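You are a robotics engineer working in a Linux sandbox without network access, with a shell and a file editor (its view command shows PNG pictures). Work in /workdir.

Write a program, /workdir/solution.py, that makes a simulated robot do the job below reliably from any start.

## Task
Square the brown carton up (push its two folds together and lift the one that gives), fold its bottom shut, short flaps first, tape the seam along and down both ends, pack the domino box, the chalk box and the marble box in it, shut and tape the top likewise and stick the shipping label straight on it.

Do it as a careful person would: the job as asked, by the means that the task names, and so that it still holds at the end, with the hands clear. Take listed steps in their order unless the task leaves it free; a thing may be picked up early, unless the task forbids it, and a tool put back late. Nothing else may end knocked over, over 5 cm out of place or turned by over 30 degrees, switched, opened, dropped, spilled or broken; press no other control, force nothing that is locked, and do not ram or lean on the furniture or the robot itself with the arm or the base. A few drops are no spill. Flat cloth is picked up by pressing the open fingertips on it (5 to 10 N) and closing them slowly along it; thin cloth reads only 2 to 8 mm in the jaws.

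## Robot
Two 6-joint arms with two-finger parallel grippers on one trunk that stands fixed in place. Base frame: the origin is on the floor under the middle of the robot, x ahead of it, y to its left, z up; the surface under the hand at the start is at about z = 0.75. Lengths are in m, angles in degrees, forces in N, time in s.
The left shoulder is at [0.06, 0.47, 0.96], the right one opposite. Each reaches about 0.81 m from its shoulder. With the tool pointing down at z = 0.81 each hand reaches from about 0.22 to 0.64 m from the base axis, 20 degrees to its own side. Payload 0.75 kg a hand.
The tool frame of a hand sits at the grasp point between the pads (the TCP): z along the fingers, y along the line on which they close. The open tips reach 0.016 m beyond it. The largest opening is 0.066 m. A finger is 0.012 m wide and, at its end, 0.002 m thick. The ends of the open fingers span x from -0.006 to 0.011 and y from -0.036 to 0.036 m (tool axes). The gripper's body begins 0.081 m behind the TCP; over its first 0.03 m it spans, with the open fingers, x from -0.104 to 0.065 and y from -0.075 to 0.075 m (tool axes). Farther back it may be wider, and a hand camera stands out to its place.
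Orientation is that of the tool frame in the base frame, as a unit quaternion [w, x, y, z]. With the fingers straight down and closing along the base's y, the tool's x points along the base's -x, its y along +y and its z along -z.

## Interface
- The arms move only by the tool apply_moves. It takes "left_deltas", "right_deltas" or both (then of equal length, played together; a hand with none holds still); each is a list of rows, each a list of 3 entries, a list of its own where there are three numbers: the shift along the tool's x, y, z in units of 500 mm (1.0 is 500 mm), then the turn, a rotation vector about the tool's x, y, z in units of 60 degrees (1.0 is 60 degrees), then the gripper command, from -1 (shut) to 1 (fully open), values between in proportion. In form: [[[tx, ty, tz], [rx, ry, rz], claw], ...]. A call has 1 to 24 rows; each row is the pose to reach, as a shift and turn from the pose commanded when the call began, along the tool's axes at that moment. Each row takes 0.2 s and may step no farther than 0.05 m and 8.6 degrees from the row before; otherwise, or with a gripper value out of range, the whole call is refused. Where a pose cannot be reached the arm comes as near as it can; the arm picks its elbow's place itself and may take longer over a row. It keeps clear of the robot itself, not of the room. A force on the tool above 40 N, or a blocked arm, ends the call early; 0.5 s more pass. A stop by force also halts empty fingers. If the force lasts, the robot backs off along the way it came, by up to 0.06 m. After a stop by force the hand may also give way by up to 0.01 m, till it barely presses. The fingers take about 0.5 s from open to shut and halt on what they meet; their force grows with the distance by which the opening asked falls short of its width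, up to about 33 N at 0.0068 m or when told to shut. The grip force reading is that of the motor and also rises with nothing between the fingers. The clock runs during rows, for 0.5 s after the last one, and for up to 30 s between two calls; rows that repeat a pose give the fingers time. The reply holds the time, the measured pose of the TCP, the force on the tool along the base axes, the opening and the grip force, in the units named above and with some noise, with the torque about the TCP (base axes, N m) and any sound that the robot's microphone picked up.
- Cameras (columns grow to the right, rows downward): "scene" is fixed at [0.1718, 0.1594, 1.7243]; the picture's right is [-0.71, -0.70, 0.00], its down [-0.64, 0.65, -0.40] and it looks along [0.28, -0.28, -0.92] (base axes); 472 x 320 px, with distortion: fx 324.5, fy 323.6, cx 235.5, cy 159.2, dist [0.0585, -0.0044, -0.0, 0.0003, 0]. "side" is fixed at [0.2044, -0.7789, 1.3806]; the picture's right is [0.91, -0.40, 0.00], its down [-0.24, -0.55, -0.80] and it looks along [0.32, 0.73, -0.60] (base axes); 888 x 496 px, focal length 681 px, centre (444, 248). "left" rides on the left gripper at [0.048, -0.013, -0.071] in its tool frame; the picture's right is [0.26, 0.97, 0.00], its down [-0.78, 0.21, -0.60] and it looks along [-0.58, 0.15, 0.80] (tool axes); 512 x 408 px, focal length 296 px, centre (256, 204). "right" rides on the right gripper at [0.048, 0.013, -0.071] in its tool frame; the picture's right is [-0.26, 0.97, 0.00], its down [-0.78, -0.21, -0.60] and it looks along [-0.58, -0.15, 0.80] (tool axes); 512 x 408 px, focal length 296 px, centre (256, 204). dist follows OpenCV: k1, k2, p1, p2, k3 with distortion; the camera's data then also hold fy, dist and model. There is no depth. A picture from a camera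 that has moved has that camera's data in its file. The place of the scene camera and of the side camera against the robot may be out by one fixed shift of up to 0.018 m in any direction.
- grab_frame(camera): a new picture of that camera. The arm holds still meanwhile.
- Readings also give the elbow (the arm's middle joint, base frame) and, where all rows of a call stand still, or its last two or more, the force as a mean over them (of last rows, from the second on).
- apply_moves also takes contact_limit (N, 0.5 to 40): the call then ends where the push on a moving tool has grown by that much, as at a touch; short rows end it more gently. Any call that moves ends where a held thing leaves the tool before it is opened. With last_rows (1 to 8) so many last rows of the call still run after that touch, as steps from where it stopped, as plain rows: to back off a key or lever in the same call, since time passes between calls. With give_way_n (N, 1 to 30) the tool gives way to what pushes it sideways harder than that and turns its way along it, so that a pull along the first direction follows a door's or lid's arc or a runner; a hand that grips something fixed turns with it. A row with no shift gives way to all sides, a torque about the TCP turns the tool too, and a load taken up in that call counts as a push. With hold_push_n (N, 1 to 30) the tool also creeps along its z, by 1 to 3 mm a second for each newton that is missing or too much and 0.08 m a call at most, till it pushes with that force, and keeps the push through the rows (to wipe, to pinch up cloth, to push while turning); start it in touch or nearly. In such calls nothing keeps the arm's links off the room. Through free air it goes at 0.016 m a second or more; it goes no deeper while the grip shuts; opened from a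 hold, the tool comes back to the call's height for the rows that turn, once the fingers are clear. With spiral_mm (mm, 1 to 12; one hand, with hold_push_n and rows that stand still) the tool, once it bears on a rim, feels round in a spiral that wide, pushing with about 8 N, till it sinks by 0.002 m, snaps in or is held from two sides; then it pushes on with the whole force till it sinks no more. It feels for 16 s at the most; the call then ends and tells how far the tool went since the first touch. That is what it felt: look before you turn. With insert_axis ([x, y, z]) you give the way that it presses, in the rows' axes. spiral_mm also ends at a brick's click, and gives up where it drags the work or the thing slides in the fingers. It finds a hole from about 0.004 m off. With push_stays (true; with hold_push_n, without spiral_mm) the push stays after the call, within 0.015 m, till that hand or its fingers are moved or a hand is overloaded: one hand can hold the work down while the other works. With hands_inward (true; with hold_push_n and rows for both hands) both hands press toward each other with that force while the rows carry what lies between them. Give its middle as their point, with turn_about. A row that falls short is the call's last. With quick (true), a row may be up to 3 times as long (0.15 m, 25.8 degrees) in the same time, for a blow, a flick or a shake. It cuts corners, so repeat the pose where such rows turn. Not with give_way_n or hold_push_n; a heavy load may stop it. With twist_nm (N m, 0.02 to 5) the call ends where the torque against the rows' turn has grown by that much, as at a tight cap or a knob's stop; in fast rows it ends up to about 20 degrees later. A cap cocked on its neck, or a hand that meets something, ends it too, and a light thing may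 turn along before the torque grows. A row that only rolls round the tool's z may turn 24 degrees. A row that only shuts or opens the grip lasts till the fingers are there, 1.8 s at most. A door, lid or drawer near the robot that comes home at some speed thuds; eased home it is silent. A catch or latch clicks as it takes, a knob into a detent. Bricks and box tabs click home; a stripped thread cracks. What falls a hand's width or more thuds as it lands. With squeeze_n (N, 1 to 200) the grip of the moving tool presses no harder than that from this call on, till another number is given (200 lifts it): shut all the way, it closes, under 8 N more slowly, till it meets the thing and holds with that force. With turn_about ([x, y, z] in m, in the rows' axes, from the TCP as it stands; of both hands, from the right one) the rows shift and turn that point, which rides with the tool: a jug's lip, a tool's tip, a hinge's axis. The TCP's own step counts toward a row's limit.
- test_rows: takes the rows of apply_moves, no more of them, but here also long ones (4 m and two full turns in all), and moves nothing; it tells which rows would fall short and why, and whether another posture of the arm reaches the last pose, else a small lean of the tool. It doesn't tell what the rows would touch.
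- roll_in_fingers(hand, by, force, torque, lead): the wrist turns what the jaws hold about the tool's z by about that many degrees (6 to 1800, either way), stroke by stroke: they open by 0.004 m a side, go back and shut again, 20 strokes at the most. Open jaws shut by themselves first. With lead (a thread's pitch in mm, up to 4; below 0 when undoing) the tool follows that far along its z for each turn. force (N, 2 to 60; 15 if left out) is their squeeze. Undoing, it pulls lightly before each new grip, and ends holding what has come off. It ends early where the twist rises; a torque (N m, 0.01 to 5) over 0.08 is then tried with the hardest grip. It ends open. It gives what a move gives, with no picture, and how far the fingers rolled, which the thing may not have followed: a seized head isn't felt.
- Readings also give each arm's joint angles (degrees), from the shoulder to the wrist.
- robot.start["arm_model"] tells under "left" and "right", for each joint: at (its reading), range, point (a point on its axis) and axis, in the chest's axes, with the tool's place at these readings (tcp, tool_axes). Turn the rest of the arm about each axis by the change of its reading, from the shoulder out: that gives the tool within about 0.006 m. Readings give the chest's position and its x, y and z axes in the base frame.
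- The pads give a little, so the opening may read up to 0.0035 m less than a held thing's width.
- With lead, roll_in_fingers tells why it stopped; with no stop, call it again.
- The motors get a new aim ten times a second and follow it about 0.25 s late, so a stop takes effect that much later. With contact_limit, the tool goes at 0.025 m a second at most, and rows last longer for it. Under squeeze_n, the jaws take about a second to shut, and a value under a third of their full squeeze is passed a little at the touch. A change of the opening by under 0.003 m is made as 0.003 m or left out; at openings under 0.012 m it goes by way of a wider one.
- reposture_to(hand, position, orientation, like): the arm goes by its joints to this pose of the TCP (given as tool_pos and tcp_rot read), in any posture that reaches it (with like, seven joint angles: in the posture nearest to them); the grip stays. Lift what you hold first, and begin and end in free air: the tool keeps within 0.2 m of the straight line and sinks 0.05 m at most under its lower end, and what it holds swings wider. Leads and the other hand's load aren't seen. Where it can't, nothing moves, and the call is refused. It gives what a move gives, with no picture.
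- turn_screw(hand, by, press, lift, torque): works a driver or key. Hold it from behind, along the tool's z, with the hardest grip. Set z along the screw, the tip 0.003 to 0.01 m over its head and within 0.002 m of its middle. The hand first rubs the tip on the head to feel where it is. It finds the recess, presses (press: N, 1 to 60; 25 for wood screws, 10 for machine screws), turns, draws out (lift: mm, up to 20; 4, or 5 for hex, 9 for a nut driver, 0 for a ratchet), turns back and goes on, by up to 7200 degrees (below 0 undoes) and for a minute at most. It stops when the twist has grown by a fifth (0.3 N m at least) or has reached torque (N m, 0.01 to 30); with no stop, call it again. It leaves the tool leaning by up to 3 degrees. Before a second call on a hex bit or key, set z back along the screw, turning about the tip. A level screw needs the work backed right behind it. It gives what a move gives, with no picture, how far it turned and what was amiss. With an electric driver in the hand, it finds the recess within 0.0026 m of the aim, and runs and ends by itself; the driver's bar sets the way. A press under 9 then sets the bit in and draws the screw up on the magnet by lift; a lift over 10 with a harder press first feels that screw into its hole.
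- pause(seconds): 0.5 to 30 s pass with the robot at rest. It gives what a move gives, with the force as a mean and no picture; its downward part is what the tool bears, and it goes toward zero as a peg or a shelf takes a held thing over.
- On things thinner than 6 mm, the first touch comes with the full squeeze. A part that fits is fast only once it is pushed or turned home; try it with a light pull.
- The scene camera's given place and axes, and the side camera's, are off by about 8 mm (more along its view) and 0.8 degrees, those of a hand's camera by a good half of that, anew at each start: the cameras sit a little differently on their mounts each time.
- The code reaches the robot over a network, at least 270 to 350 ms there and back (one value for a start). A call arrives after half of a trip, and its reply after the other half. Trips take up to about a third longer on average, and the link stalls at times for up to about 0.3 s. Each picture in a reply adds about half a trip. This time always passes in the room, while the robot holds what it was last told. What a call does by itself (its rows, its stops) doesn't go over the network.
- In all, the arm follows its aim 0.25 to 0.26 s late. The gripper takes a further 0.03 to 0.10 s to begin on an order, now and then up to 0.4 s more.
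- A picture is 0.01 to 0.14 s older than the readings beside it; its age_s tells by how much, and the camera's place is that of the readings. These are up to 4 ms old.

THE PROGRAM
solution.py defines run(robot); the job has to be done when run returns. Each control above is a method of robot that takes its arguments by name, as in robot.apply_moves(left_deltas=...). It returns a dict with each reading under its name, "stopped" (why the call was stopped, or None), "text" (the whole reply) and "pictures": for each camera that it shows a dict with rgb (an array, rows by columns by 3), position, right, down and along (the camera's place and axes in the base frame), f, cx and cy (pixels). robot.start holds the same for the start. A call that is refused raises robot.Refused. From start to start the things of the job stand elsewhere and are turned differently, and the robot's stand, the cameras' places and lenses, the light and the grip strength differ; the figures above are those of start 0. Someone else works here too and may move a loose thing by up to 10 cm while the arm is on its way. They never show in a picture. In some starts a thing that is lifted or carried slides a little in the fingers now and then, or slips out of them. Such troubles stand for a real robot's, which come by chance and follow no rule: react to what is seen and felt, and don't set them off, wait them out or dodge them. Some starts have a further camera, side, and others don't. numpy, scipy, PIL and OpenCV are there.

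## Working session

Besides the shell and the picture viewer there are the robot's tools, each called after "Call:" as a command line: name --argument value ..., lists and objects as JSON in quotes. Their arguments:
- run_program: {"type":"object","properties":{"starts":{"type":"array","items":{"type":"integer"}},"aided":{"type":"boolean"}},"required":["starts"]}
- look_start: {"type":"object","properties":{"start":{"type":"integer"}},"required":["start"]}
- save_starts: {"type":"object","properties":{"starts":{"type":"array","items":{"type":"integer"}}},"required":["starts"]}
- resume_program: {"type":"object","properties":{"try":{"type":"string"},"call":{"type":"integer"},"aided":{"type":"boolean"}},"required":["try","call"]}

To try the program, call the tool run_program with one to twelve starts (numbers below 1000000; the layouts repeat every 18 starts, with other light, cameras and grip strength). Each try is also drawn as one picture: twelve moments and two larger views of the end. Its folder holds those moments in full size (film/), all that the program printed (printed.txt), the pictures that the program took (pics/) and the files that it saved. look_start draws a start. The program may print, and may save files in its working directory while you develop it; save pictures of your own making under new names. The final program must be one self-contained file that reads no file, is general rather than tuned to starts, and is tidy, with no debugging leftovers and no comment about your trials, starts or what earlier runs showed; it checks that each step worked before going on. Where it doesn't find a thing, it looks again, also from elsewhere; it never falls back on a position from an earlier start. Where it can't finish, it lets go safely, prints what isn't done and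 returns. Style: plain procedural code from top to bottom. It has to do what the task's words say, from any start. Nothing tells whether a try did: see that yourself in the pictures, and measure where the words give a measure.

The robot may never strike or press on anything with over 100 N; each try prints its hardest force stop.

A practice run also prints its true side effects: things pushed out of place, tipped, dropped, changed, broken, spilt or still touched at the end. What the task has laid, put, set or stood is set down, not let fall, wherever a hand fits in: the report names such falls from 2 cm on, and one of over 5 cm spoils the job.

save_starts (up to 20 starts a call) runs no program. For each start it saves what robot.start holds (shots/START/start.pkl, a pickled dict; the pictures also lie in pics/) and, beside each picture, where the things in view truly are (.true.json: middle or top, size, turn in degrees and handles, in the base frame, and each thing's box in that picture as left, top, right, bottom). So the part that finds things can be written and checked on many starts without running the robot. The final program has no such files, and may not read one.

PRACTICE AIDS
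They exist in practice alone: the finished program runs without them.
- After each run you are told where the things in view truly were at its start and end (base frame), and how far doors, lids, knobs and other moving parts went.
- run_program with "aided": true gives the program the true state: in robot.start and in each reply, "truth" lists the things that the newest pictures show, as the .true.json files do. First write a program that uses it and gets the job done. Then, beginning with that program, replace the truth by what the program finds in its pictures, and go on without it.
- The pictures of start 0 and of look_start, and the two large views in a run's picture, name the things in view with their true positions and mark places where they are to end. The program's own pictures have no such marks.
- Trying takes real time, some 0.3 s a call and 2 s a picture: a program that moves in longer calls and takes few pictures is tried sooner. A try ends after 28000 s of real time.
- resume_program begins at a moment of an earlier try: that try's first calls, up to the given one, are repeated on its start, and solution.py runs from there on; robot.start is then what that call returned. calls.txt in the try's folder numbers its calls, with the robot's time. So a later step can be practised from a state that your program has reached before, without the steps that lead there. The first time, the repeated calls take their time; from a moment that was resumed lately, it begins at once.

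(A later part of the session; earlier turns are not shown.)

```bash
cd /workdir; cat src/a_base.py src/b_calib.py src/c_room.py
```

```text
from itertools import groupby, product

import cv2
import numpy as np
from scipy.sparse.csgraph import dijkstra
from scipy.spatial.distance import cdist
from scipy.spatial.transform import Rotation

HANDS = ('left', 'right')
X, Y, Z = np.eye(3)
S = {}          # what is known: the robot, its last readings, its calibration, the things


class Failed(Exception):
    """A step of the job that could not be done."""


def check(condition, complaint):
    if not condition:
        raise Failed(complaint)


# ---------------------------------------------------------------- geometry

def sind(a):
    return np.sin(np.radians(a))


def cosd(a):
    return np.cos(np.radians(a))


def norm(v):
    return float(np.linalg.norm(v))


def unit(v):
    return np.asarray(v, float) / norm(v)


def ramp(x, a, b):
    """Goes from 0 at a to 1 at b."""
    return np.clip((x - a) / (b - a), 0, 1)


def wrap(a, period=360):
    return (a + period / 2) % period - period / 2


def heading(a):
    return np.array([cosd(a), sind(a), 0.0])


def yaw_of(v):
    return float(np.degrees(np.arctan2(v[1], v[0])))


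def turn(degrees):
    """Rotation matrix of a rotation vector in degrees."""
    return cv2.Rodrigues(np.radians(np.array(degrees, float)))[0]


def turn_of(R):
    return np.degrees(Rotation.from_matrix(R).as_rotvec())


def axes_zy(z, y):
    """Tool axes with the fingers along z, closing as near along y as can be."""
    z = unit(z)
    y = unit(y - z * np.dot(y, z))
    return np.column_stack([np.cross(y, z), y, z])


def axes_zx(z, x):
    z = unit(z)
    x = unit(x - z * np.dot(x, z))
    return np.column_stack([x, np.cross(z, x), z])


def placed(point, R, offset):
    """The tool pose that brings the tool's point `offset` to `point`."""
    return point - R @ np.asarray(offset, float), R


def shifted(target, by):
    """A pose with its grip, shifted and without any push."""
    return (target[0] + by, *target[1:3])


def backed(target, far, width=0.04):
    """A pose drawn back along the fingers, with these open."""
    return target[0] - target[1][:, 2] * far, target[1], claw(width)


# ---------------------------------------------------------------- the arms

LIMITS = np.array([[-175, 175], [-104, 70], [2, 178], [-175, 175], [-105, 126], [-175, 175]], float)
STIFFNESS = np.array([3.7, 3.7, 3.7, 0.9, 1.7, 0.18])      # N m for a degree
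UPPER, FORE, HAND, BEND = 0.30594, 0.3, 0.1997, 11.31
SIDE = {'left': -1, 'right': 1}
OTHER = {'left': 'right', 'right': 'left'}
TIP = 0.016


def about_z(a):
    c, s = cosd(a), sind(a)
    return np.array([[c, -s, 0], [s, c, 0], [0, 0, 1.0]])


def about_y(a):
    c, s = cosd(a), sind(a)
    return np.array([[c, 0, s], [0, 1.0, 0], [-s, 0, c]])


def shoulder(hand):
    return np.array([0.06, -SIDE[hand] * 0.47, 0.96])


def links(hand, q):
    """Elbow, wrist, TCP and tool axes at the joint angles q."""
    s = SIDE[hand]
    A = about_z(s * q[0])
    B = A @ about_y(q[1] + q[2])
    R = B @ about_z(s * q[3]) @ about_y(q[4]) @ about_z(s * q[5])
    elbow = shoulder(hand) + A @ about_y(q[1] + BEND)[:, 2] * UPPER
    wrist = elbow + B[:, 2] * FORE
    return elbow, wrist, wrist + R[:, 2] * HAND, R


def forward(hand, q):
    return links(hand, q)[2:]


def inverse(hand, p, R, near=None, margin=0.0):
    """Joint angles for a tool pose, in the posture nearest to `near`; None if there are none."""
    s = SIDE[hand]
    d = p - R[:, 2] * HAND - shoulder(hand)
    reach = norm(d)
    if not 0.1 < reach < UPPER + FORE - 0.002 - margin * 0.002:
        return None
    azimuth = yaw_of(d)
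    down = np.degrees(np.arccos(d[2] / reach))
    q2 = down - BEND - np.degrees(np.arccos((UPPER ** 2 + reach ** 2 - FORE ** 2) / (2 * UPPER * reach)))
    pitch = down + np.degrees(np.arccos((FORE ** 2 + reach ** 2 - UPPER ** 2) / (2 * FORE * reach)))
    W = (about_z(azimuth) @ about_y(pitch)).T @ R
    found = []
    for f in (1, -1):
        q = np.array([s * azimuth, q2, pitch - q2, s * yaw_of(f * W[:, 2]),
                      f * np.degrees(np.arccos(np.clip(W[2, 2], -1, 1))), s * yaw_of([-f * W[2, 0], f * W[2, 1]])])
        if (q >= LIMITS[:, 0] + margin).all() and (q <= LIMITS[:, 1] - margin).all():
            found.append(q)
    near = np.array([30, 0, 90, 0, 90, 0]) if near is None else near
    return min(found, key=lambda q: np.abs(q - near).sum()) if found else None


def read_pose(hand):
    w, x, y, z = S['read'][hand + '_tcp_rot']
    return np.array(S['read'][hand + '_tool_pos']), Rotation.from_quat([x, y, z, w]).as_matrix()


def read_joints(hand):
    coarse = np.delete(S['read'][hand + '_joint angles'], 2)
    fine = inverse(hand, *read_pose(hand), near=coarse)
    return coarse if fine is None or np.abs(fine - coarse).max() > 0.5 else fine


def joints(hand):
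    """The true joint angles: the readings plus their calibrated offsets."""
    return read_joints(hand) + S[hand]['offset']


def pose(hand):
    return forward(hand, joints(hand))


def aim(hand):
    """What the hand was last told: position, axes, grip and push."""
    return (*forward(hand, S[hand]['aim']), S[hand]['grip'], S[hand]['push'])


def gap(hand):
    return S['read'][hand + '_finger_gap']


def claw(width):
    return float(np.clip(2 * width / 0.066 - 1, -1, 1))


def call(name, **arguments):
    reply = getattr(S['robot'], name)(**arguments)
    if 'time' in reply:
        S['read'] = reply
        S['heard'] += ''.join(line for line in reply['text'].split('\n') if line.startswith('heard'))
    return reply


def trailing(hand, q, way):
    """How far the soft joints stay behind their command when they move in the senses `way`."""
    elbow, wrist, tcp, _ = links(hand, q)
    out = heading(SIDE[hand] * q[0])
    load = 9.81 * np.dot(0.85 * elbow + 0.99 * wrist + 0.36 * tcp - 2.2 * shoulder(hand), out)
    friction = np.array([0.17, 0.1 + 0.16 * load, 0.32, 0.23, 0.29, 0.23]) * S[hand]['friction']
    return friction * way + np.array([0, -0.06 - 0.17 * load, -0.5, 0.05, 0.12, 0])


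def yielding(hand, q, forces):
    """How far the soft joints give way where the hand exerts forces: a list of (force, its point in tool axes)."""
    elbow, wrist, tcp, R = links(hand, q)
    s = SIDE[hand]
    across, fore = about_z(s * q[0])[:, 1], unit(wrist - elbow)
    axes = np.array([s * Z, across, across, s * fore, turn(fore * s * q[3]) @ across, s * R[:, 2]])
    origins = np.array([shoulder(hand), shoulder(hand), elbow, wrist, wrist, wrist])
    return sum((axes * np.cross(tcp + R @ point - origins, force)).sum(1) for force, point in forces) / STIFFNESS


def reposture(hand, q, command):
    """Have the robot take an arm to the joint angles q, at which its tool reads as `command`."""
    call('reposture_to', hand=hand, position=command[0].tolist(), like=np.insert(q - S[hand]['offset'], 2, 0).tolist(),
         orientation=np.roll(Rotation.from_matrix(command[1]).as_quat(), 1).tolist())
    S[hand].update(command=command, aim=q, way=np.zeros(6), push=np.zeros(3))


def sync(hand):
    """Command the pose where the arm stands, so that the commanded pose is known exactly."""
    try:
        reposture(hand, joints(hand), read_pose(hand))
    except S['robot'].Refused:
        S[hand].update(command=read_pose(hand), aim=joints(hand), way=np.zeros(6), push=np.zeros(3))


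def rows_of(hand, commands):
    p0, R0 = S[hand]['command']
    return [[(R0.T @ (p - p0) / 0.5).tolist(), (turn_of(R0.T @ R) / 60).tolist(), float(g)] for p, R, g in commands]


def empty(hand):
    """Note that a hand holds nothing and pushes with its fingertips."""
    S[hand].update(point=np.array([0, 0, TIP]), weight=(np.zeros(3), np.zeros(3)), load=None)


def idle(hand):
    return S[hand]['load'] is None and not S[hand]['push'].any()


def play(tracks, **options):
    """Run lists of (true joint angles, grip, push) for one or both arms. False if the robot stopped early."""
    commands = {hand: [] for hand in tracks}
    last = {hand: S[hand]['command'] for hand in tracks}
    for hand in tracks:
        S[hand]['aim'] = joints(hand)
    for k in range(max(len(track) for track in tracks.values())):
        goal, parts = {}, 1
        for hand, track in tracks.items():
            q, grip, push = track[min(k, len(track) - 1)]
            arm = S[hand]
            arm['way'] = np.clip(arm['way'] + (q - arm['aim']) / 0.25, -1, 1)
            arm.update(aim=q, grip=grip, push=push)
            given = yielding(hand, q, [(push, arm['point']), arm['weight']])
            p, R = forward(hand, q - arm['offset'] + trailing(hand, q, arm['way']) + given)
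            goal[hand] = p, turn_of(last[hand][1].T @ R)
            parts = max(parts, int(norm(p - last[hand][0]) / 0.049) + 1, int(norm(goal[hand][1]) / 8.4) + 1)
        for hand, (p, spin) in goal.items():
            p0, R0 = last[hand]
            commands[hand] += [(p0 + (p - p0) * i / parts, R0 @ turn(spin * i / parts), S[hand]['grip'])
                               for i in range(1, parts + 1)]
            last[hand] = commands[hand][-1][:2]
    for k in range(0, len(commands[hand]), 24):
        reply = call('apply_moves', **{h + '_deltas': rows_of(h, c[k:k + 24]) for h, c in commands.items()}, **options)
        for hand in tracks:
            S[hand]['command'] = commands[hand][k:k + 24][-1][:2]
        if reply['stopped'] or 'out of reach' in reply['text']:
            pressing = {h: [(S[h]['aim'], S[h]['grip'], S[h]['push'])] for h in HANDS if h not in tracks and S[h]['push'].any()}
            for hand in HANDS:
                sync(hand)
            if pressing:
                play(pressing)
            return False
    return True


def track_of(hand, poses):
    """Joint angles, grip and push along a list of (position, axes[, grip[, push]])."""
    q, grip, track = S[hand]['aim'], S[hand]['grip'], []
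    for target in poses:
        q, before = inverse(hand, target[0], target[1], near=q), q
        if q is None or (track and np.abs(q - before).max() > 60):
            raise Failed(f'the {hand} hand cannot reach {np.round(target[0], 3)}')
        grip = target[2] if len(target) > 2 else grip
        track.append((q, grip, target[3] if len(target) > 3 else np.zeros(3)))
    return track


def follow(hold=0, left=None, right=None, **options):
    """Move along lists of poses, one for each row."""
    lists = {hand: poses for hand, poses in zip(HANDS, (left, right)) if poses}
    return play({hand: track_of(hand, poses + poses[-1:] * hold) for hand, poses in lists.items()}, **options)


def between(a, b, count):
    """Poses from a to b. The grip is b's from the first; a push grows or fades on the way."""
    spin = turn_of(a[1].T @ b[1])
    pushes = [end[3] if len(end) > 3 else np.zeros(3) for end in (a, b)]
    return [(a[0] + (b[0] - a[0]) * f, a[1] @ turn(spin * f), *b[2:3],
             *([pushes[0] + (pushes[1] - pushes[0]) * f] if len(b) > 2 else [])) for f in np.arange(1, count + 1) / count]


def rows_needed(a, b, step):
    return int(max(norm(b[0] - a[0]) / step, norm(turn_of(a[1].T @ b[1])) / min(7, step * 250))) + 1


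def move(left=None, right=None, step=0.035, **options):
    """Move one or both tools in a straight line to (position, axes[, grip])."""
    goals = {hand: goal for hand, goal in zip(HANDS, (left, right)) if goal is not None}
    count = max(rows_needed(aim(hand), goal, step) for hand, goal in goals.items())
    return follow(**{hand: between(aim(hand), goal, count) for hand, goal in goals.items()}, **options)


def shift(hand, by, push=None, **options):
    p, R, grip, _ = aim(hand)
    return move(**{hand: (p + by, R, grip, np.zeros(3) if push is None else push)}, **options)


def sweep(poses_at, a, b, step, **options):
    """Move along the poses that a function gives by hand, for values from a to b."""
    poses = [poses_at(value) for value in np.linspace(a, b, int(abs(b - a) / step + 0.99) + 1)[1:]]
    return follow(**{hand: [both[hand] for both in poses] for hand in poses[0]}, **options)


def move_exactly(step=0.004, **goals):
    """Move to poses in free air and make up for what the arms fall short. Gives that extra way by hand."""
    extra = {hand: np.zeros(3) for hand in goals}
    for _ in range(3):
        move(**{hand: shifted(goal, extra[hand]) for hand, goal in goals.items()}, step=step, hold=1)
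        misses = {hand: goal[0] - pose(hand)[0] for hand, goal in goals.items()}
        if max(map(norm, misses.values())) < 0.0012:
            break
        extra = {hand: np.clip(extra[hand] + 0.7 * misses[hand], -0.006, 0.006) for hand in goals}
    return extra


def set_grip(hand, grip, hold=2, **options):
    return play({hand: [(S[hand]['aim'], grip, S[hand]['push'])] * (1 + hold)}, **options)


def joint_track(hand, way, grip, step):
    """Rows that lead by the joints through a list of joint angles."""
    track, grip = [], S[hand]['grip'] if grip is None else grip
    for a, b in zip([S[hand]['aim'], *way], way):
        poses = [forward(hand, q) for q in np.linspace(a, b, 11)]
        count = 10 * max(max(norm(m[0] - n[0]) / step, norm(turn_of(m[1].T @ n[1])) / (190 * step))
                         for m, n in zip(poses, poses[1:]))
        count = int(max(count, np.abs(b - a).max() / 12)) + 1
        track += [(q, grip, np.zeros(3)) for q in np.linspace(a, b, count + 1)[1:]]
    return track


def swing_joints(hand, way, grip=None, step=0.04):
    """Move by the joints through a list of joint angles. Rows cannot turn the wrist over, so the robot does that."""
    for flipped, part in groupby(way, lambda q: q[4] < 0):
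        part = list(part)
        if flipped != (S[hand]['aim'][4] < 0):
            try:
                reposture(hand, part[0], forward(hand, part[0] - S[hand]['offset']))
            except S['robot'].Refused:
                return False
        if not play({hand: joint_track(hand, part, grip, step)}):
            return False
    return True


def carry(hand, poses):
    """Move along poses with something in the hand, going on after a stop. False if it has been lost."""
    for _ in range(3):
        if follow(**{hand: poses}, hold=1) or gap(hand) < 0.001:
            break
        poses = poses[int(np.argmin([rows_needed(aim(hand), target, 0.004) for target in poses])):]
    return gap(hand) >= 0.001


# ---------------------------------------------------------------- cameras and their calibration

SURVEY = {
    'left': [[67, 0, 110, -21, 75, 52], [67, -5, 112, -21, 53, 111], [38, 30, 58, 7, 93, 89],
             [0, 19, 117, 78, 80, 24], [33, 6, 128, 97, 45, 23], [-9, 8, 131, 79, 69, -12],
             [38, 29, 65, 18, 89, -50], [18, 15, 82, 14, 88, -94], [72, 0, 109, -34, 90, -26]],
    'right': [[39, 21, 68, 5, 102, 79], [56, 8, 102, -24, 70, 96], [53, -16, 121, 26, 43, 61],
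              [72, 6, 117, -42, 93, 9], [71, 8, 119, -56, 70, -5], [24, 19, 83, 14, 80, -82],
              [37, 34, 45, 3, 115, -58], [-2, 26, 107, 72, 85, -4], [-19, -6, 133, 56, 65, 3]]}


def begin(robot):
    S.update(robot=robot, read=robot.start, table=0.75, things={}, heard='')
< truncated lines 393-422 >
...R_ROOT]) + [0, shot['gap'] / 2, 0]
    elbow, wrist, p2, R2 = links(other, shot['other'] + S[other]['offset'])
    ball = 0.05 * np.vstack([np.eye(3), -np.eye(3)])
    points = p2 + gripper_points(0.05) @ R2.T
    shot['masks'] = [p + finger @ R.T, p + finger * [1, -1, 1] @ R.T, points[:2 * len(FINGER)], points[2 * len(FINGER):],
                     np.vstack([wrist + ball, elbow + ball])]
    shot['masks'] += [at + S[h]['load'] @ axes.T for h, at, axes in ((hand, p, R), (other, p2, R2)) if S[h]['load'] is not None]
    return shot


def project(shot, points):
    local = (np.asarray(points, float) - shot['p']) @ shot['R']
    return shot['c'] + shot['f'] * local[..., :2] / np.maximum(local[..., 2:], 1e-3)


def rays(shot, pixels):
    flat = (np.asarray(pixels, float) - shot['c']) / shot['f']
    return np.concatenate([flat, np.ones(flat.shape[:-1] + (1,))], -1) @ shot['R'].T


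def on_level(shot, pixels, z):
    d = rays(shot, pixels)
    return shot['p'] + d * ((z - shot['p'][2]) / np.minimum(d[..., 2], -1e-3))[..., None]


def feature_tracks(shots):
    """Spots of texture seen in three or more pictures: picture index, spot index, pixel, first guess of the spots."""
    sift = cv2.SIFT_create(2500, contrastThreshold=0.01)
    found = []
    for shot in shots:
        keys, words = sift.detectAndCompute(cv2.cvtColor(shot['rgb'], cv2.COLOR_RGB2GRAY), None)
        pixels = np.array([key.pt for key in keys]) - 0.25
        spots = on_level(shot, pixels, 0.76)
        keep = (spots[:, 0] > 0.15) & (spots[:, 0] < 1.0) & (np.abs(spots[:, 1]) < 0.7)
        found.append((pixels[keep], words[keep], spots[keep]))
    group = {}
    for i, (pa, wa, sa) in enumerate(found):
        for j, (pb, wb, sb) in enumerate(found[:i]):
            pairs = np.array([(m[0].queryIdx, m[0].trainIdx) for m in cv2.BFMatcher().knnMatch(wa, wb, k=2)
                              if len(m) == 2 and m[0].distance < 0.78 * m[1].distance], int).reshape(-1, 2)
            a, b = pairs.T
            pairs = pairs[(np.linalg.norm(sa[a] - sb[b], axis=1) < 0.13) & (np.linalg.norm(pa[a] - pb[b], axis=1) > 4)]
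            if len(pairs) < 12:
                continue
            _, good = cv2.findEssentialMat((pa[pairs[:, 0]] - shots[i]['c']) / shots[i]['f'],
                                           (pb[pairs[:, 1]] - shots[j]['c']) / shots[j]['f'],
                                           np.eye(3), cv2.RANSAC, 0.999, 1 / shots[i]['f'])
            if good is not None and (good > 0).sum() >= 12:
                for a, b in pairs[good.ravel() > 0]:
                    joined = group.get((i, a), {(i, a)}) | group.get((j, b), {(j, b)})
                    group.update({member: joined for member in joined})
    tracks = sorted({tuple(sorted(t)) for t in group.values() if len(t) >= 3 and len({i for i, _ in t}) == len(t)})
    if len(tracks) < 60:
        raise Failed('too little texture on the table to calibrate the arms')
    return (np.array([i for t in tracks for i, _ in t]), np.array([n for n, t in enumerate(tracks) for _ in t]),
            np.array([found[i][0][k] for t in tracks for i, k in t]),
            np.array([np.median([found[i][2][k] for i, k in t], axis=0) for t in tracks]))


def corrected(hand, x):
    """Joint offsets and camera mount of one hand out of the vector of both hands' corrections."""
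    x = x[:12] if hand == 'left' else x[12:]
    return x[:6], (S[hand]['mount'][0] + x[6:9] / 1000, S[hand]['mount'][1] @ turn(x[9:]))


def adjust(shots, tracks):
    """Bundle adjustment of the joint offsets, the camera mounts and the spots."""
    view, spot, pixels, first = tracks
    spread = np.array([2, 1, 1, 4, 2, 4, 5, 5, 5, 0.5, 0.5, 0.5] * 2)
    centre, focal = np.array([s['c'] for s in shots])[view], np.array([s['f'] for s in shots])[view, None]

    def misses(x, spots):
        fixes = {hand: corrected(hand, x) for hand in HANDS}
        places = [camera_pose(s['hand'], s['q'] + fixes[s['hand']][0], fixes[s['hand']][1]) for s in shots]
        local = np.einsum('nij,ni->nj', np.array([R for _, R in places])[view],
                          spots[spot] - np.array([p for p, _ in places])[view])
        return centre + focal * local[:, :2] / local[:, 2:] - pixels

    x, spots = np.zeros(24), first.copy()
    for k in range(24):
        r = misses(x, spots)
        weight = 2 / np.sqrt(1 + (r ** 2).sum(1) / max(0.7, 30 * 0.75 ** k) ** 2)[:, None, None]
        Jx = np.stack([(misses(x + d, spots) - r) / 1e-4 for d in np.eye(24) * 1e-4], -1) * weight
        Js = np.stack([(misses(x, spots + d) - r) / 1e-6 for d in np.eye(3) * 1e-6], -1) * weight
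        hold = 1 / (0.03 if k < 6 else 0.2) ** 2
        D, B, g = np.tile(np.eye(3) * hold, (len(spots), 1, 1)), np.zeros((len(spots), 3, 24)), (spots - first) * hold
        np.add.at(D, spot, np.einsum('nki,nkj->nij', Js, Js))
        np.add.at(B, spot, np.einsum('nki,nkj->nij', Js, Jx))
        np.add.at(g, spot, np.einsum('nki,nk->ni', Js, r * weight[..., 0]))
        D = np.linalg.inv(D)
        A = np.einsum('nki,nkj->ij', Jx, Jx) + np.diag(spread ** -2) - np.einsum('nki,nkj->ij', B, D @ B)
        step = -np.linalg.solve(A, np.einsum('nki,nk->i', Jx, r * weight[..., 0]) + x / spread ** 2
                                - np.einsum('nki,nk->i', D @ B, g))
        x = x + step
        spots = spots - np.einsum('nij,nj->ni', D, g + B @ step)
    if np.median(np.linalg.norm(misses(x, spots), axis=1)) > 1.2:
        raise Failed('the pictures do not agree, so the arms are not calibrated')
    return x


def calibrate():
    """Look at the table from many sides and work out the true joint angles and camera places."""
    shots, lags = [], {hand: [] for hand in HANDS}
    for k in range(len(SURVEY['left'])):
        play({hand: joint_track(hand, [np.array(SURVEY[hand][k], float)], 1.0, 0.04) for hand in HANDS})
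        call('pause', seconds=0.5)
        for hand in HANDS:
            arm = S[hand]
            lags[hand].append((trailing(hand, arm['aim'], arm['way']) - trailing(hand, arm['aim'], 0 * arm['way']),
                               arm['aim'] - joints(hand)))
            shots.append(picture(hand))
    x = adjust(shots, feature_tracks(shots))
    for hand in HANDS:
        arm = S[hand]
        given, short = np.moveaxis(np.array(lags[hand]), 1, 0)
        arm['friction'] = 1 + (given * short).sum(0) / ((given ** 2).sum(0) + 0.4)
        arm['offset'], arm['mount'] = corrected(hand, x)
        arm['aim'] = arm['aim'] + arm['offset']
    for shot in shots[-2:]:
        free = free_view(dict(situated(shot), masks=shot['masks'][:2]))
        S[shot['hand']]['view'] = dict(f=shot['f'], c=shot['c'], free=free)
    return [situated(shot) for shot in shots]


# ---------------------------------------------------------------- room to move

def block(centre, size, R=np.eye(3)):
    return np.array(centre, float), R, np.array(size, float) / 2


def outline(low, high, spacing=0.022):
    """Points along the edges of a box."""
    lines = [np.linspace(a, b, int(abs(b - a) / spacing) + 2) for a, b in zip(low, high)]
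    grid = np.stack(np.meshgrid(*lines, indexing='ij'), -1).reshape(-1, 3)
    return grid[((grid == np.array(low)) | (grid == np.array(high))).sum(1) >= 2]


TRUNK = [block([-0.07, 0, 0.80], [0.52, 1.4, 0.08]), block([0, 0, 1.3], [0.07, 0.07, 1.0])]
HOUSING = np.vstack([outline([-0.017, -0.075, -0.097], [0.017, 0.075, -0.078]),
                     outline([0.02, -0.03, -0.092], [0.068, 0.03, -0.068]),
                     outline([-0.104, -0.026, -0.14], [-0.035, 0.026, -0.09]),
                     outline([-0.035, -0.028, -0.24], [0.028, 0.028, -0.1], 0.035)])
FINGER = np.array([[x, y, z] for z, xs, ys in ((0.016, (-0.003, 0.008), (0.002,)), (-0.003, (-0.01, 0.013), (0, 0.01)),
                                               (-0.022, (-0.018, 0.019), (0, 0.018)), (-0.04, (-0.025, 0.025), (0.005, 0.025)),
                                               (-0.06, (-0.025, 0.025), (0.005, 0.03))) for x in xs for y in ys])
FINGER_ROOT = np.array([[-0.03, 0.0, -0.085], [-0.03, 0.05, -0.085], [0.02, 0.04, -0.05]])
PARKED = {'left': np.array([25.0, -25, 125, 0, 75, 20]), 'right': np.array([25.0, -25, 125, 0, 75, 20])}


def gripper_points(width):
    finger = FINGER + [0, width / 2, 0]
    return np.vstack([finger, finger * [1, -1, 1], HOUSING])


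def body(hand, q, grip=None):
    """Points on a hand, its forearm and what it holds, with a radius for each."""
    elbow, wrist, p, R = links(hand, q)
    points = gripper_points(gap(hand) if grip is None else (grip + 1) * 0.033)
    points = p + (points if S[hand]['load'] is None else np.vstack([points, S[hand]['load']])) @ R.T
    return np.vstack([points, np.linspace(wrist, elbow, 9)]), np.r_[np.zeros(len(points)), np.full(9, 0.045)]


def room(*without):
    """The blocks of everything known to stand around."""
    boxes = TRUNK + [block([0.7, 0, S['table'] - 0.05], [1.2, 2, 0.1])] * ('table' not in without)
    return boxes + [box for name in S['things'] if name not in without for box in shape_at(name)[1]]


def clearance(solid, boxes):
    """The smallest distance of a body from the blocks; below zero where it is in one."""
    centres, axes, halves = map(np.array, zip(*boxes))
    d = np.abs((solid[0] - centres[:, None]) @ axes) - halves[:, None]
    return float((np.linalg.norm(np.maximum(d, 0), axis=-1) + np.minimum(d.max(-1), 0) - solid[1]).min())


def apart(a, b):
    return float((cdist(a[0], b[0]) - a[1][:, None] - b[1]).min())


def joint_way(hand, poses, first):
    """Joint angles along the poses, beginning in the posture nearest to `first`; None where there is no such way."""
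    way, q = [], first
    for target in poses:
        q = inverse(hand, target[0], target[1], near=q, margin=4)
        if q is None or (way and np.abs(q - way[-1]).max() > 110):
            return None
        way.append(q)
    return np.array(way)


def ease(way):
    """Degrees that a way keeps from the joints' ends and from a straight wrist or elbow."""
    return float(min((way - LIMITS[:, 0]).min(), (LIMITS[:, 1] - way).min(), np.abs(way[:, 4]).min() - 12,
                     way[:, 2].min() - 25))


def postures(hand, poses):
    """The ways along the poses with the wrist bent either way."""
    ways = {bend: joint_way(hand, poses, np.array([0, 0, 0, 0, 900 * bend, 0])) for bend in (1, -1)}
    return [way for bend, way in ways.items() if way is not None and (bend * way[:, 4] > 12).all()]


def effort(a, b):
    """About the seconds that it takes from one set of joint angles to another."""
    return np.linalg.norm((a - b) * [1.4, 1.4, 1.2, 0.7, 0.9, 0.7], axis=-1) / 40


def rate(hand, poses, boxes, wanted=0.02):
    """The best posture for a list of poses: what speaks against it (infinite if it cannot be done), and its joint angles."""
    best = np.inf, None
    for way in postures(hand, poses):
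        free = min(clearance(body(hand, q, target[2] if len(target) > 2 else None), boxes) for q, target in zip(way, poses))
        cost = (4 * ramp(ease(way), 16, -8) ** 2 + 6 * max(0, 1 - free / wanted) ** 2 + 0.04 * effort(way[0], S[hand]['aim'])
                + 0.2 * (way[0, 4] * S[hand]['aim'][4] < 0))
        if free > 0 and cost < best[0]:
            best = cost, way
    return best


def choose(hand, options, poses_of, boxes, wanted=0.02):
    """Out of (cost, option) pairs the option whose poses suit the arm best, with its joint angles."""
    best = np.inf, None, None
    for price, option in sorted(options, key=lambda pair: pair[0]):
        if price < best[0]:
            cost, way = rate(hand, poses_of(option), boxes, wanted)
            best = min(best, (price + cost, option, way), key=lambda entry: entry[0])
    if best[2] is None:
        raise Failed(f'the {hand} arm has no room or no reach')
    return best[1:]


def route(hand, goal, grip):
    """Joint angles to pass on a free way to the goal; None if there is none. The wrist flips only by itself."""
    start, boxes, other = S[hand]['aim'], room(), body(OTHER[hand], joints(OTHER[hand]))

    def free(q):
        solid = body(hand, q, grip)
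        return min(clearance(solid, boxes), apart(solid, other) - 0.01)

    def passable(a, b):
        return all(free(q) > min(0.03, *(room_there + 0.05 * effort(q, end) for end, room_there in ends)) - 0.004
                   for q in np.linspace(a, b, int(effort(a, b) * 14) + 2))

    ends, nodes, flips = [(q, free(q)) for q in (start, goal)], [start, goal], []
    if start[4] * goal[4] > 0 and passable(start, goal):
        return [goal]
    for q in (start, goal):
        p, R = forward(hand, q)
        nodes += [inverse(hand, p + by * far, R, q, 6) for by in (Z, -R[:, 2], Z - R[:, 2]) for far in (0.05, 0.11)]
    nodes = nodes[:2] + [q for q in nodes[2:] if q is not None and abs(q[4]) > 16]
    random = np.random.default_rng(0)
    for k in range(500):
        q = start + (goal - start) * random.uniform() + random.normal([0, -15, 5, 0, 0, 0], 12 + k / 15)
        q = np.clip(q, LIMITS[:, 0] + 12, LIMITS[:, 1] - 12)
        q[4] = 18 if start[4] * goal[4] < 0 and k % 2 else q[4]
        if len(nodes) < 120 and abs(q[4]) >= 18 and q[2] > 35 and free(q) > 0.04:
            flips += [len(nodes)] if q[4] == 18 else []
            nodes += [q, q * [1, 1, 1, 1, -1, 1]] if q[4] == 18 else [q]
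    nodes = np.array(nodes)
    cost = np.where(nodes[:, None, 4] * nodes[:, 4] > 0, effort(nodes[:, None], nodes) + 0.3, 0)
    for k in flips:
        cost[k, k + 1] = cost[k + 1, k] = 1
    passed = set()
    for _ in range(600):
        before, path = dijkstra(cost, indices=0, return_predecessors=True)[1], [1]
        if before[1] < 0:
            return None
        while path[0]:
            path.insert(0, before[path[0]])
        for a, b in zip(path, path[1:]):
            if (a, b) not in passed and not passable(nodes[a], nodes[b]):
                cost[a, b] = cost[b, a] = 0
                break
            passed.add((a, b))
        else:
            return list(nodes[path[1:]])


def travel(hand, goal, grip=None):
    """Take an arm to the joint angles `goal`, clear of everything known. An idle other arm may have to give way."""
    other = OTHER[hand]
    for _ in range(3):
        way = route(hand, goal, grip)
        if way is None and idle(other):
            swing_joints(other, route(other, PARKED[other], None) or [])
            way = route(hand, goal, grip)
        check(way, f'the {hand} arm finds no free way')
        if swing_joints(hand, way, grip) and np.abs(joints(hand) - goal).max() < 12:
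            return
        sync(hand)
    raise Failed(f'the {hand} arm is held up on its way')


def park(hand):
    travel(hand, PARKED[hand])


def make_room(hand, way):
    """Park the other arm if it stands idle near the way of this one."""
    other = body(OTHER[hand], joints(OTHER[hand]))
    if idle(OTHER[hand]) and min(apart(body(hand, q), other) for q in way) < 0.05:
        park(OTHER[hand])
```

```bash
cd /workdir; sed -n 10,48p src/b_calib.py; cat src/d_vision.py src/e_things.py
```

```text
              [72, 6, 117, -42, 93, 9], [71, 8, 119, -56, 70, -5], [24, 19, 83, 14, 80, -82],
              [37, 34, 45, 3, 115, -58], [-2, 26, 107, 72, 85, -4], [-19, -6, 133, 56, 65, 3]]}


def begin(robot):
    S.update(robot=robot, read=robot.start, table=0.75, things={}, heard='')
    for hand in HANDS:
        p, R = read_pose(hand)
        shot = robot.start['pictures'][hand]
        Rc = Rotation.from_matrix(np.column_stack([shot['right'], shot['down'], shot['along']])).as_matrix()
        S[hand] = dict(offset=np.zeros(6), friction=np.ones(6), grip=1.0,
                       mount=(R.T @ (shot['position'] - p), R.T @ Rc))
    for hand in HANDS:
        empty(hand)
        sync(hand)


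def camera_pose(hand, q, mount):
    p, R = forward(hand, q)
    return p + R @ mount[0], R @ mount[1]


def picture(hand):
    """A picture from a hand, with its camera's calibrated place."""
    shot = call('grab_frame', camera=hand)['pictures'][hand]
    return situated(dict(rgb=np.asarray(shot['rgb'], np.uint8), f=shot['f'], c=np.array([shot['cx'], shot['cy']]) - 0.5,
                         hand=hand, q=read_joints(hand), other=read_joints(OTHER[hand]), gap=gap(hand)))


def situated(shot):
    """Add to a picture where its camera was and which parts of the robot stand in its view."""
    hand, other = shot['hand'], OTHER[shot['hand']]
    q = shot['q'] + S[hand]['offset']
    shot['p'], shot['R'] = camera_pose(hand, q, S[hand]['mount'])
    shot['tool'] = p, R = forward(hand, q)
    finger = np.vstack([FINGER, FINGER_ROOT]) + [0, shot['gap'] / 2, 0]
    elbow, wrist, p2, R2 = links(other, shot['other'] + S[other]['offset'])
    ball = 0.05 * np.vstack([np.eye(3), -np.eye(3)])
    points = p2 + gripper_points(0.05) @ R2.T


# ---------------------------------------------------------------- fitting shapes to pictures

def line_edges(*corners, piece=0.02):
    """A chain of straight lines cut into short pieces: an array of (start, end)."""
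    chains = [np.linspace(a, b, int(norm(np.subtract(b, a)) / piece + 0.7) + 1) for a, b in zip(corners, corners[1:])]
    return np.concatenate([np.stack([chain[:-1], chain[1:]], 1) for chain in chains])


def ring_edges(centre, radius, count, first=0, last=360):
    points = centre + radius * np.array([heading(a) for a in np.linspace(first, last, count + 1)])
    return np.stack([points[:-1], points[1:]], 1)


def block_edges(box):
    centre, R, half = box
    pieces = []
    for k in range(3):
        line = np.linspace(-half[k], half[k], int(half[k] * 100 + 0.63) + 1)[:, None] * R[:, k]
        for i, j in ((1, 1), (1, -1), (-1, 1), (-1, -1)):
            points = centre + line + i * half[k - 1] * R[:, k - 1] + j * half[k - 2] * R[:, k - 2]
            pieces.append(np.stack([points[:-1], points[1:]], 1))
    return np.concatenate(pieces)


def shape_of(blocks):
    """A shape is an array of edge pieces with a list of the blocks that fill it."""
    return np.concatenate([block_edges(box) for box in blocks]), list(blocks)


def moved(shape, p, R):
    return p + shape[0] @ R.T, [(p + R @ centre, R @ axes, half) for centre, axes, half in shape[1]]


def hidden(eye, points, blocks):
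    """Which points are hidden from the eye by the blocks."""
    out = np.zeros(len(points), bool)
    for centre, R, half in blocks:
        start, way = (eye - centre) @ R, (points - eye) @ R + 1e-9
        a, b = (0.0004 - half - start) / way, (half - 0.0004 - start) / way
        near, far = np.minimum(a, b).max(1), np.maximum(a, b).min(1)
        out |= (near < far) & (near < 1) & (far > 0)
    return out


def free_view(shot):
    """The pixels of a picture that show neither the hand's own fingers, nor the other arm, nor a load."""
    if 'free' not in shot:
        free = np.zeros(shot['rgb'].shape[:2], np.uint8)
        free[3:-3, 3:-3] = 1
        for points in shot['masks']:
            points = points[(points - shot['p']) @ shot['R'][:, 2] > 0.008]
            if len(points) > 2:
                hull = cv2.convexHull(np.clip(project(shot, points), -3000, 3000).astype(np.int32))
                cv2.fillConvexPoly(free, hull, 0)
                cv2.polylines(free, [hull], True, 0, 16)
        shot['free'] = free
    return shot['free']


def slopes(shot, blur):
    """The colour steps across the picture's columns and rows, as relative changes."""
    level = np.log(shot['rgb'].astype(np.float32) + 25)
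    level = cv2.GaussianBlur(level + 1.5 * (level - level.mean(2, keepdims=True)), (0, 0), blur)
    return [cv2.Sobel(level, cv2.CV_32F, *way, ksize=1) * 1.25 * (blur + 0.5) for way in ((1, 0), (0, 1))]


def sample(image, pixels):
    flat = pixels.reshape(-1, 2).astype(np.float32)
    padded = np.resize(flat, (len(flat) // 1000 + 1, 1000, 2))
    values = cv2.remap(image, padded, None, cv2.INTER_LINEAR).reshape(padded.size // 2, -1)
    return values[:len(flat)].reshape(pixels.shape[:-1] + values.shape[1:])


def edge_strength(shot, steps, ends, samples=4, most=1.0):
    """How clearly each piece with these ends (..., 2, 2) lies on an edge of the picture, and how much it counts."""
    along = ends[..., 1, :] - ends[..., 0, :]
    length = np.linalg.norm(along, axis=-1) + 1e-6
    pixels = ends[..., :1, :] + (np.arange(samples)[:, None] + 0.5) / samples * along[..., None, :]
    right, down = (sample(image, pixels).mean(-2) for image in steps)
    step = np.linalg.norm(right * along[..., 1:] - down * along[..., :1], axis=-1) / length
    seen = sample(free_view(shot), pixels).min((-1, -2)) * np.minimum(length / 10, 1)
    return (np.log1p(np.minimum(step, most) / 0.03) - 0.7) * seen, seen


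def in_sight(shot, shape, others=()):
    middle = shape[0].mean(1)
    return ~hidden(shot['p'], middle, [*shape[1], *others]) & ((middle - shot['p']) @ shot['R'][:, 2] > 0.03)


def best_shots(shots, shape, count):
    """The pictures that show most of a shape."""
    def shown(shot):
        ends = project(shot, shape[0][in_sight(shot, shape)])
        return (sample(free_view(shot), ends).min((1, 2)) * np.linalg.norm(ends[:, 1] - ends[:, 0], axis=1) ** 0.5).sum()
    return sorted(shots, key=shown, reverse=True)[:count] if len(shots) > count else shots


def distinct(found, keep, angle):
    """The best few places out of (score, x, y, yaw) that differ from each other."""
    best = []
    for _, x, y, yaw in sorted(found, reverse=True):
        if len(best) < keep and all(np.hypot(x - b[0], y - b[1]) > 0.025 or abs(wrap(yaw - b[2])) > angle for b in best):
            best.append((x, y, yaw))
    return best


def edge_places(shots, model, guess, yaws, reach, keep, bare=0.0):
    """The likeliest places of a model within `reach` of a guess and with so much bare table round, going by its edges."""
    line = np.arange(-reach, reach + 0.001, 0.008)
    grid = np.stack(np.meshgrid(line, line, [0], indexing='ij'), -1).reshape(-1, 3)
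    grid = grid[bare_round(guess[:3] + grid) >= bare] if bare else grid
    steps, found = [slopes(shot, 3.5) for shot in shots], []
    for yaw in yaws:
        shape, score = model(np.r_[guess[:3], yaw, guess[4:]]), np.zeros(len(grid))
        for shot, step in zip(shots, steps):
            seen = in_sight(shot, shape)
            pieces = shape[0][seen][::1 + seen.sum() // 90]
            if len(pieces):
                ends = project(shot, grid[:, None, None] + pieces).astype(np.float32)
                score += edge_strength(shot, step, ends, 1, 0.25)[0].sum(1) * seen.sum() / len(pieces)
        found += [(score[k], *(guess[:2] + grid[k, :2]), yaw) for k in np.argsort(-score)[:12]]
    return [np.r_[x, y, guess[2], yaw, guess[4:]] for x, y, yaw in distinct(found, keep, 14)]


def coloured(shot, hue):
    """How well each pixel agrees with a hue in degrees, or with white for None."""
    tone, depth, light = np.moveaxis(cv2.cvtColor(shot['rgb'].astype(np.float32) / 255, cv2.COLOR_RGB2HSV), 2, 0)
    if hue is None:
        return ramp(depth, 0.22, 0.12) * ramp(light, 0.55, 0.7)
    width = 20 if abs(wrap(hue - 20)) < 30 else 32
    return ramp(np.abs(wrap(tone - hue)), width, width / 2) * ramp(depth, 0.12, 0.22) * ramp(light, 0.1, 0.2)


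CELL = 0.004
CELLS = np.stack(np.meshgrid(np.arange(0.1, 0.9, CELL), np.arange(-0.85, 0.65, CELL), indexing='ij'), -1)


def bare_round(points):
    """How far the table is bare, or covered by the carton alone, round each point."""
    cells = np.clip(np.round((points[..., :2] - CELLS[0, 0]) / CELL).astype(int), 0, np.array(CELLS.shape[:2]) - 1)
    return S['bare'][cells[..., 0], cells[..., 1]]


def colour_map(shots, hue, z):
    """How well each cell of the level z agrees with a hue, mostly by the pictures that show it steeply and near."""
    points = np.dstack([CELLS, np.full(CELLS.shape[:2], z)])
    total, count = np.zeros(CELLS.shape[:2]), np.full(CELLS.shape[:2], 0.15)
    for shot in shots:
        pixels = project(shot, points)
        sight = points - shot['p']
        seen = sample(free_view(shot), pixels)[..., 0] * (sight @ shot['R'][:, 2] > 0.03)
        seen = seen * sight[..., 2] ** 2 / (sight ** 2).sum(-1) ** 2
        total, count = total + seen * sample(coloured(shot, hue), pixels)[..., 0], count + seen
    return total / count


def colour_places(shots, hue, z, patches, yaws, keep):
    """The likeliest (x, y, yaw) of a thing whose top at the level z has patches (x, y, length, width) of a hue."""
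    picture_of, found = colour_map(shots, hue, z), []
    line = np.arange(-55, 56) * CELL
    around = np.stack(np.meshgrid(line, line, indexing='ij'), -1)
    for yaw in yaws:
        local = around @ about_z(yaw)[:2, :2]
        outside = np.array([(np.abs(local - patch[:2]) - np.divide(patch[2:], 2)).max(-1) for patch in patches])
        inner, rim = outside.min(0) < 0, (outside.min(0) > 0.014) & (outside[0] < 0.034)
        score = cv2.filter2D(picture_of, -1, inner / inner.sum() - 2.5 * rim / rim.sum(), borderType=cv2.BORDER_CONSTANT)
        peaks = (score > 0.12) & (score == cv2.dilate(score, np.ones((9, 9), np.uint8)))
        found += [(value, *cell, yaw) for value, cell in zip(score[peaks], CELLS[peaks])]
    return distinct(found, keep, 180)


def refine(shots, model, guess, steps, others=(), blurs=(3, 1.6, 1.2, 0.9)):
    """Adjust the parameters of a model that have a step, till its edges lie on the pictures' edges.

    Gives the parameters, the edges' mean strength and their total strength."""
    x, steps = np.array(guess, float), np.diag(steps)[np.nonzero(steps)]
    random, size = np.random.default_rng(0), len(steps)
    for blur in blurs:
        shape, offsets, tables, weights, rates = model(x), np.arange(-15, 16) * blur * 0.4, [], [], []
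        changed = np.array([model(x + step)[0].mean(1) for step in steps])
        for shot in shots:
            seen = in_sight(shot, shape, others)
            ends = project(shot, shape[0][seen])
            normal = (ends[:, 1] - ends[:, 0])[:, ::-1] * [1, -1]
            normal /= np.linalg.norm(normal, axis=1)[:, None] + 1e-9
            table, weight = edge_strength(shot, slopes(shot, blur), ends[:, None] + offsets[:, None, None] * normal[:, None, None])
            rate_of = ((project(shot, changed[:, seen]) - project(shot, shape[0][seen].mean(1))) * normal).sum(-1)
            used = weight[:, 15] > 0
            tables, weights, rates = tables + [table[used]], weights + [weight[used, 15]], rates + [rate_of[:, used]]
        table, rates, kept = np.vstack(tables), np.hstack(rates) / (blur * 0.4), np.zeros((1, size))
        for spread in (blur + 1.5) * 0.82 ** np.arange(20):
            moves = (random.uniform(size=(160, size)) < 3 / size) * random.normal(0, spread, (160, size))
            trials = np.vstack([kept, kept[random.integers(len(kept), size=160)] + moves])
            at = np.clip(15 + trials @ rates, 0, 29.999)
            row, low = np.arange(len(table)), at.astype(int)
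            total = (table[row, low] * (1 + low - at) + table[row, low + 1] * (at - low)).sum(1)
            order = np.argsort(0.02 * (trials ** 2).sum(1) - total)
            kept = trials[order[:2 + int(4 * spread)]]
        x = x + kept[0] @ steps
    return x, float(total[order[0]] / max(np.hstack(weights).sum(), 12)), float(total[order[0]])


# ---------------------------------------------------------------- the things of the job

BOARD = 0.006       # the thickness of the boards that things lie on
TABLE_BEFORE_STAND = 0.44       # how far the table reaches toward the robot from the leaflet's stand
WOOD = 32           # the hue of the table and of card
ITEMS = {'domino box': (0.14, 0.05, 0.034), 'chalk box': (0.09, 0.054, 0.028), 'marble box': (0.055, 0.055, 0.045)}
LABEL = np.array([0.057, 0.038, 0.075])         # half its length, half its width, its height on the feeder
ROLL, ROLLER, HANDLE = np.array([[0, 0, 0.029], [0.104, -0.06, 0.029], [-0.127, -0.0255, 0.029]])      # on the lying gun


def rectangle(x0, x1, y0, y1, z):
    return line_edges((x0, y0, z), (x1, y0, z), (x1, y1, z), (x0, y1, z), (x0, y0, z))


SHAPES = {name: shape_of([block(Z * size[2] / 2, size)]) for name, size in ITEMS.items()}
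SHAPES['label'] = (np.concatenate([rectangle(-LABEL[0], LABEL[0], -LABEL[1], LABEL[1], LABEL[2]),
                                   rectangle(-0.024, 0.082, -0.057, 0.057, 0.073)[::2]]
                                  + [line_edges((x, y * 0.039, 0.074), (x, y * 0.049, 0.074))
                                     for x in (-0.0325, -0.025) for y in (1, -1)]),
                   [block([0.03, 0, 0.0365], [0.106, 0.116, 0.073]), block([-0.028, 0, 0.072], [0.058, 0.076, 0.002])])
SHAPES['gun'] = (np.concatenate([block_edges(block(HANDLE, [0.13, 0.0215, 0.027])), ring_edges(ROLL + Z * 0.023, 0.0545, 24),
                                 ring_edges(ROLL + Z * 0.023, 0.038, 20), ring_edges(ROLLER + Z * 0.023, 0.013, 8)]),
                 [block(HANDLE, [0.13, 0.0215, 0.027]), block(ROLLER - Z * 0.004, [0.026, 0.026, 0.05])]
                 + [block(ROLL - Z * 0.004, [0.1, 0.042, 0.05], about_z(a)) for a in (0, 45, 90, 135)])
SHAPES['stand'] = shape_of([block(about_y(30) @ [0.002, 0, 0.1535], [0.004, 0.425, 0.307], about_y(30))])
TOPS = {        # hue, height, patches of that hue, the turn after which these look alike, and after which the thing does
    'domino box': (124, 0.034, [(0, 0, 0.14, 0.05)], 180, 180),
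    'chalk box': (214, 0.028, [(0, 0, 0.09, 0.054)], 180, 180),
    'marble box': (272, 0.045, [(0, 0, 0.055, 0.055)], 90, 90),
    'label': (None, LABEL[2], [(0, 0, 0.114, 0.076)], 180, 360),
    'gun': (0, 0.047, [(0, 0, 0.068, 0.068), (*HANDLE[:2], 0.13, 0.024)], 360, 360)}

# A thing's place is (x, y, z, yaw). The carton's goes on: pitch, roll, the angle between its walls, and the
# angles of its flaps (near, far, left, right; upper end first), counted inward from straight.
YAW, PITCH, TILT, SHEAR, NEAR, FAR, LEFT, RIGHT = range(3, 11)
LONG, WIDE, HIGH, FLAP, CARD = 0.11, 0.075, 0.0505, 0.075, 0.0035        # the first three are halves


def carton_axes(x):
    return about_z(x[YAW]) @ about_y(x[PITCH]) @ turn(X * x[TILT])


def carton_blocks(x):
    """Four walls and eight flaps about the carton's middle, with x along the long walls and z along the folds."""
    side = heading(180 - x[SHEAR])
    out = np.cross(side, Z)
    walls, flaps = [], []
    for end in (1, -1):
        for middle, normal, half, high in ((-X * LONG, -out, WIDE, HIGH - CARD), (X * LONG, out, WIDE, HIGH - CARD),
                                           (side * WIDE, Y, LONG, HIGH), (-side * WIDE, -Y, LONG, HIGH)):
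            middle, along, angle = middle + normal * CARD / 2, np.cross(Z, normal), x[NEAR + len(flaps)]
            way = end * Z * cosd(angle) - normal * sind(angle)
            flaps.append(block(middle + end * Z * high + way * FLAP / 2, [CARD, 2 * half - 0.003, FLAP],
                               np.column_stack([np.cross(along, way), along, way])))
            walls.append(block(middle, [CARD, 2 * half, 2 * high], np.column_stack([normal, along, Z])))
    return walls[:4] + flaps


def model_of(name):
    """The function that gives a thing's shape from its place."""
    if name == 'carton':
        return lambda x: moved(shape_of(carton_blocks(x)), x[:3], carton_axes(x))
    return lambda x: moved(SHAPES[name], x[:3], about_z(x[YAW]))


def shape_at(name):
    return model_of(name)(S['things'][name])


def others_than(name):
    return [box for other in S['things'] if other != name for box in shape_at(other)[1]]


def best_fit(name, shots, guesses, steps):
    """The fit with most edge strength from several guesses: place, mean strength, total strength."""
    model, others = model_of(name), others_than(name)
    fits = [refine(best_shots(shots, model(guess), 6), model, guess, steps, others, (3, 1.6)) for guess in guesses]
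    if not fits:
        return None, 0, 0
    x = max(fits, key=lambda fit: fit[1] * fit[2])[0]
    return refine(best_shots(shots, model(x), 6), model, x, steps, others, (1.6, 1.2, 0.9))


def locate(name, shots):
    """Find a box, the label or the gun in pictures. True, with its place noted, if it is there."""
    hue, top, patches, alike, same = TOPS[name]
    z = S['things'][name][2] if name in S['things'] else S['table'] + BOARD
    model, guesses = model_of(name), []
    for x, y, yaw in colour_places(shots, hue, z + top, patches, range(0, alike, 10), 3):
        for guess in np.array([[x, y, z, yaw + more] for more in range(0, same, alike)]):
            guesses += edge_places(best_shots(shots, model(guess), 4), model, guess, guess[YAW] + np.arange(-24, 25, 4), 0.008, 2)
    x, strength, total = best_fit(name, shots, guesses, [0.001, 0.001, 0.0005, 0.8])
    if strength > 1.9 and total > 30:
        S['things'][name] = x
        return True
    return False
```

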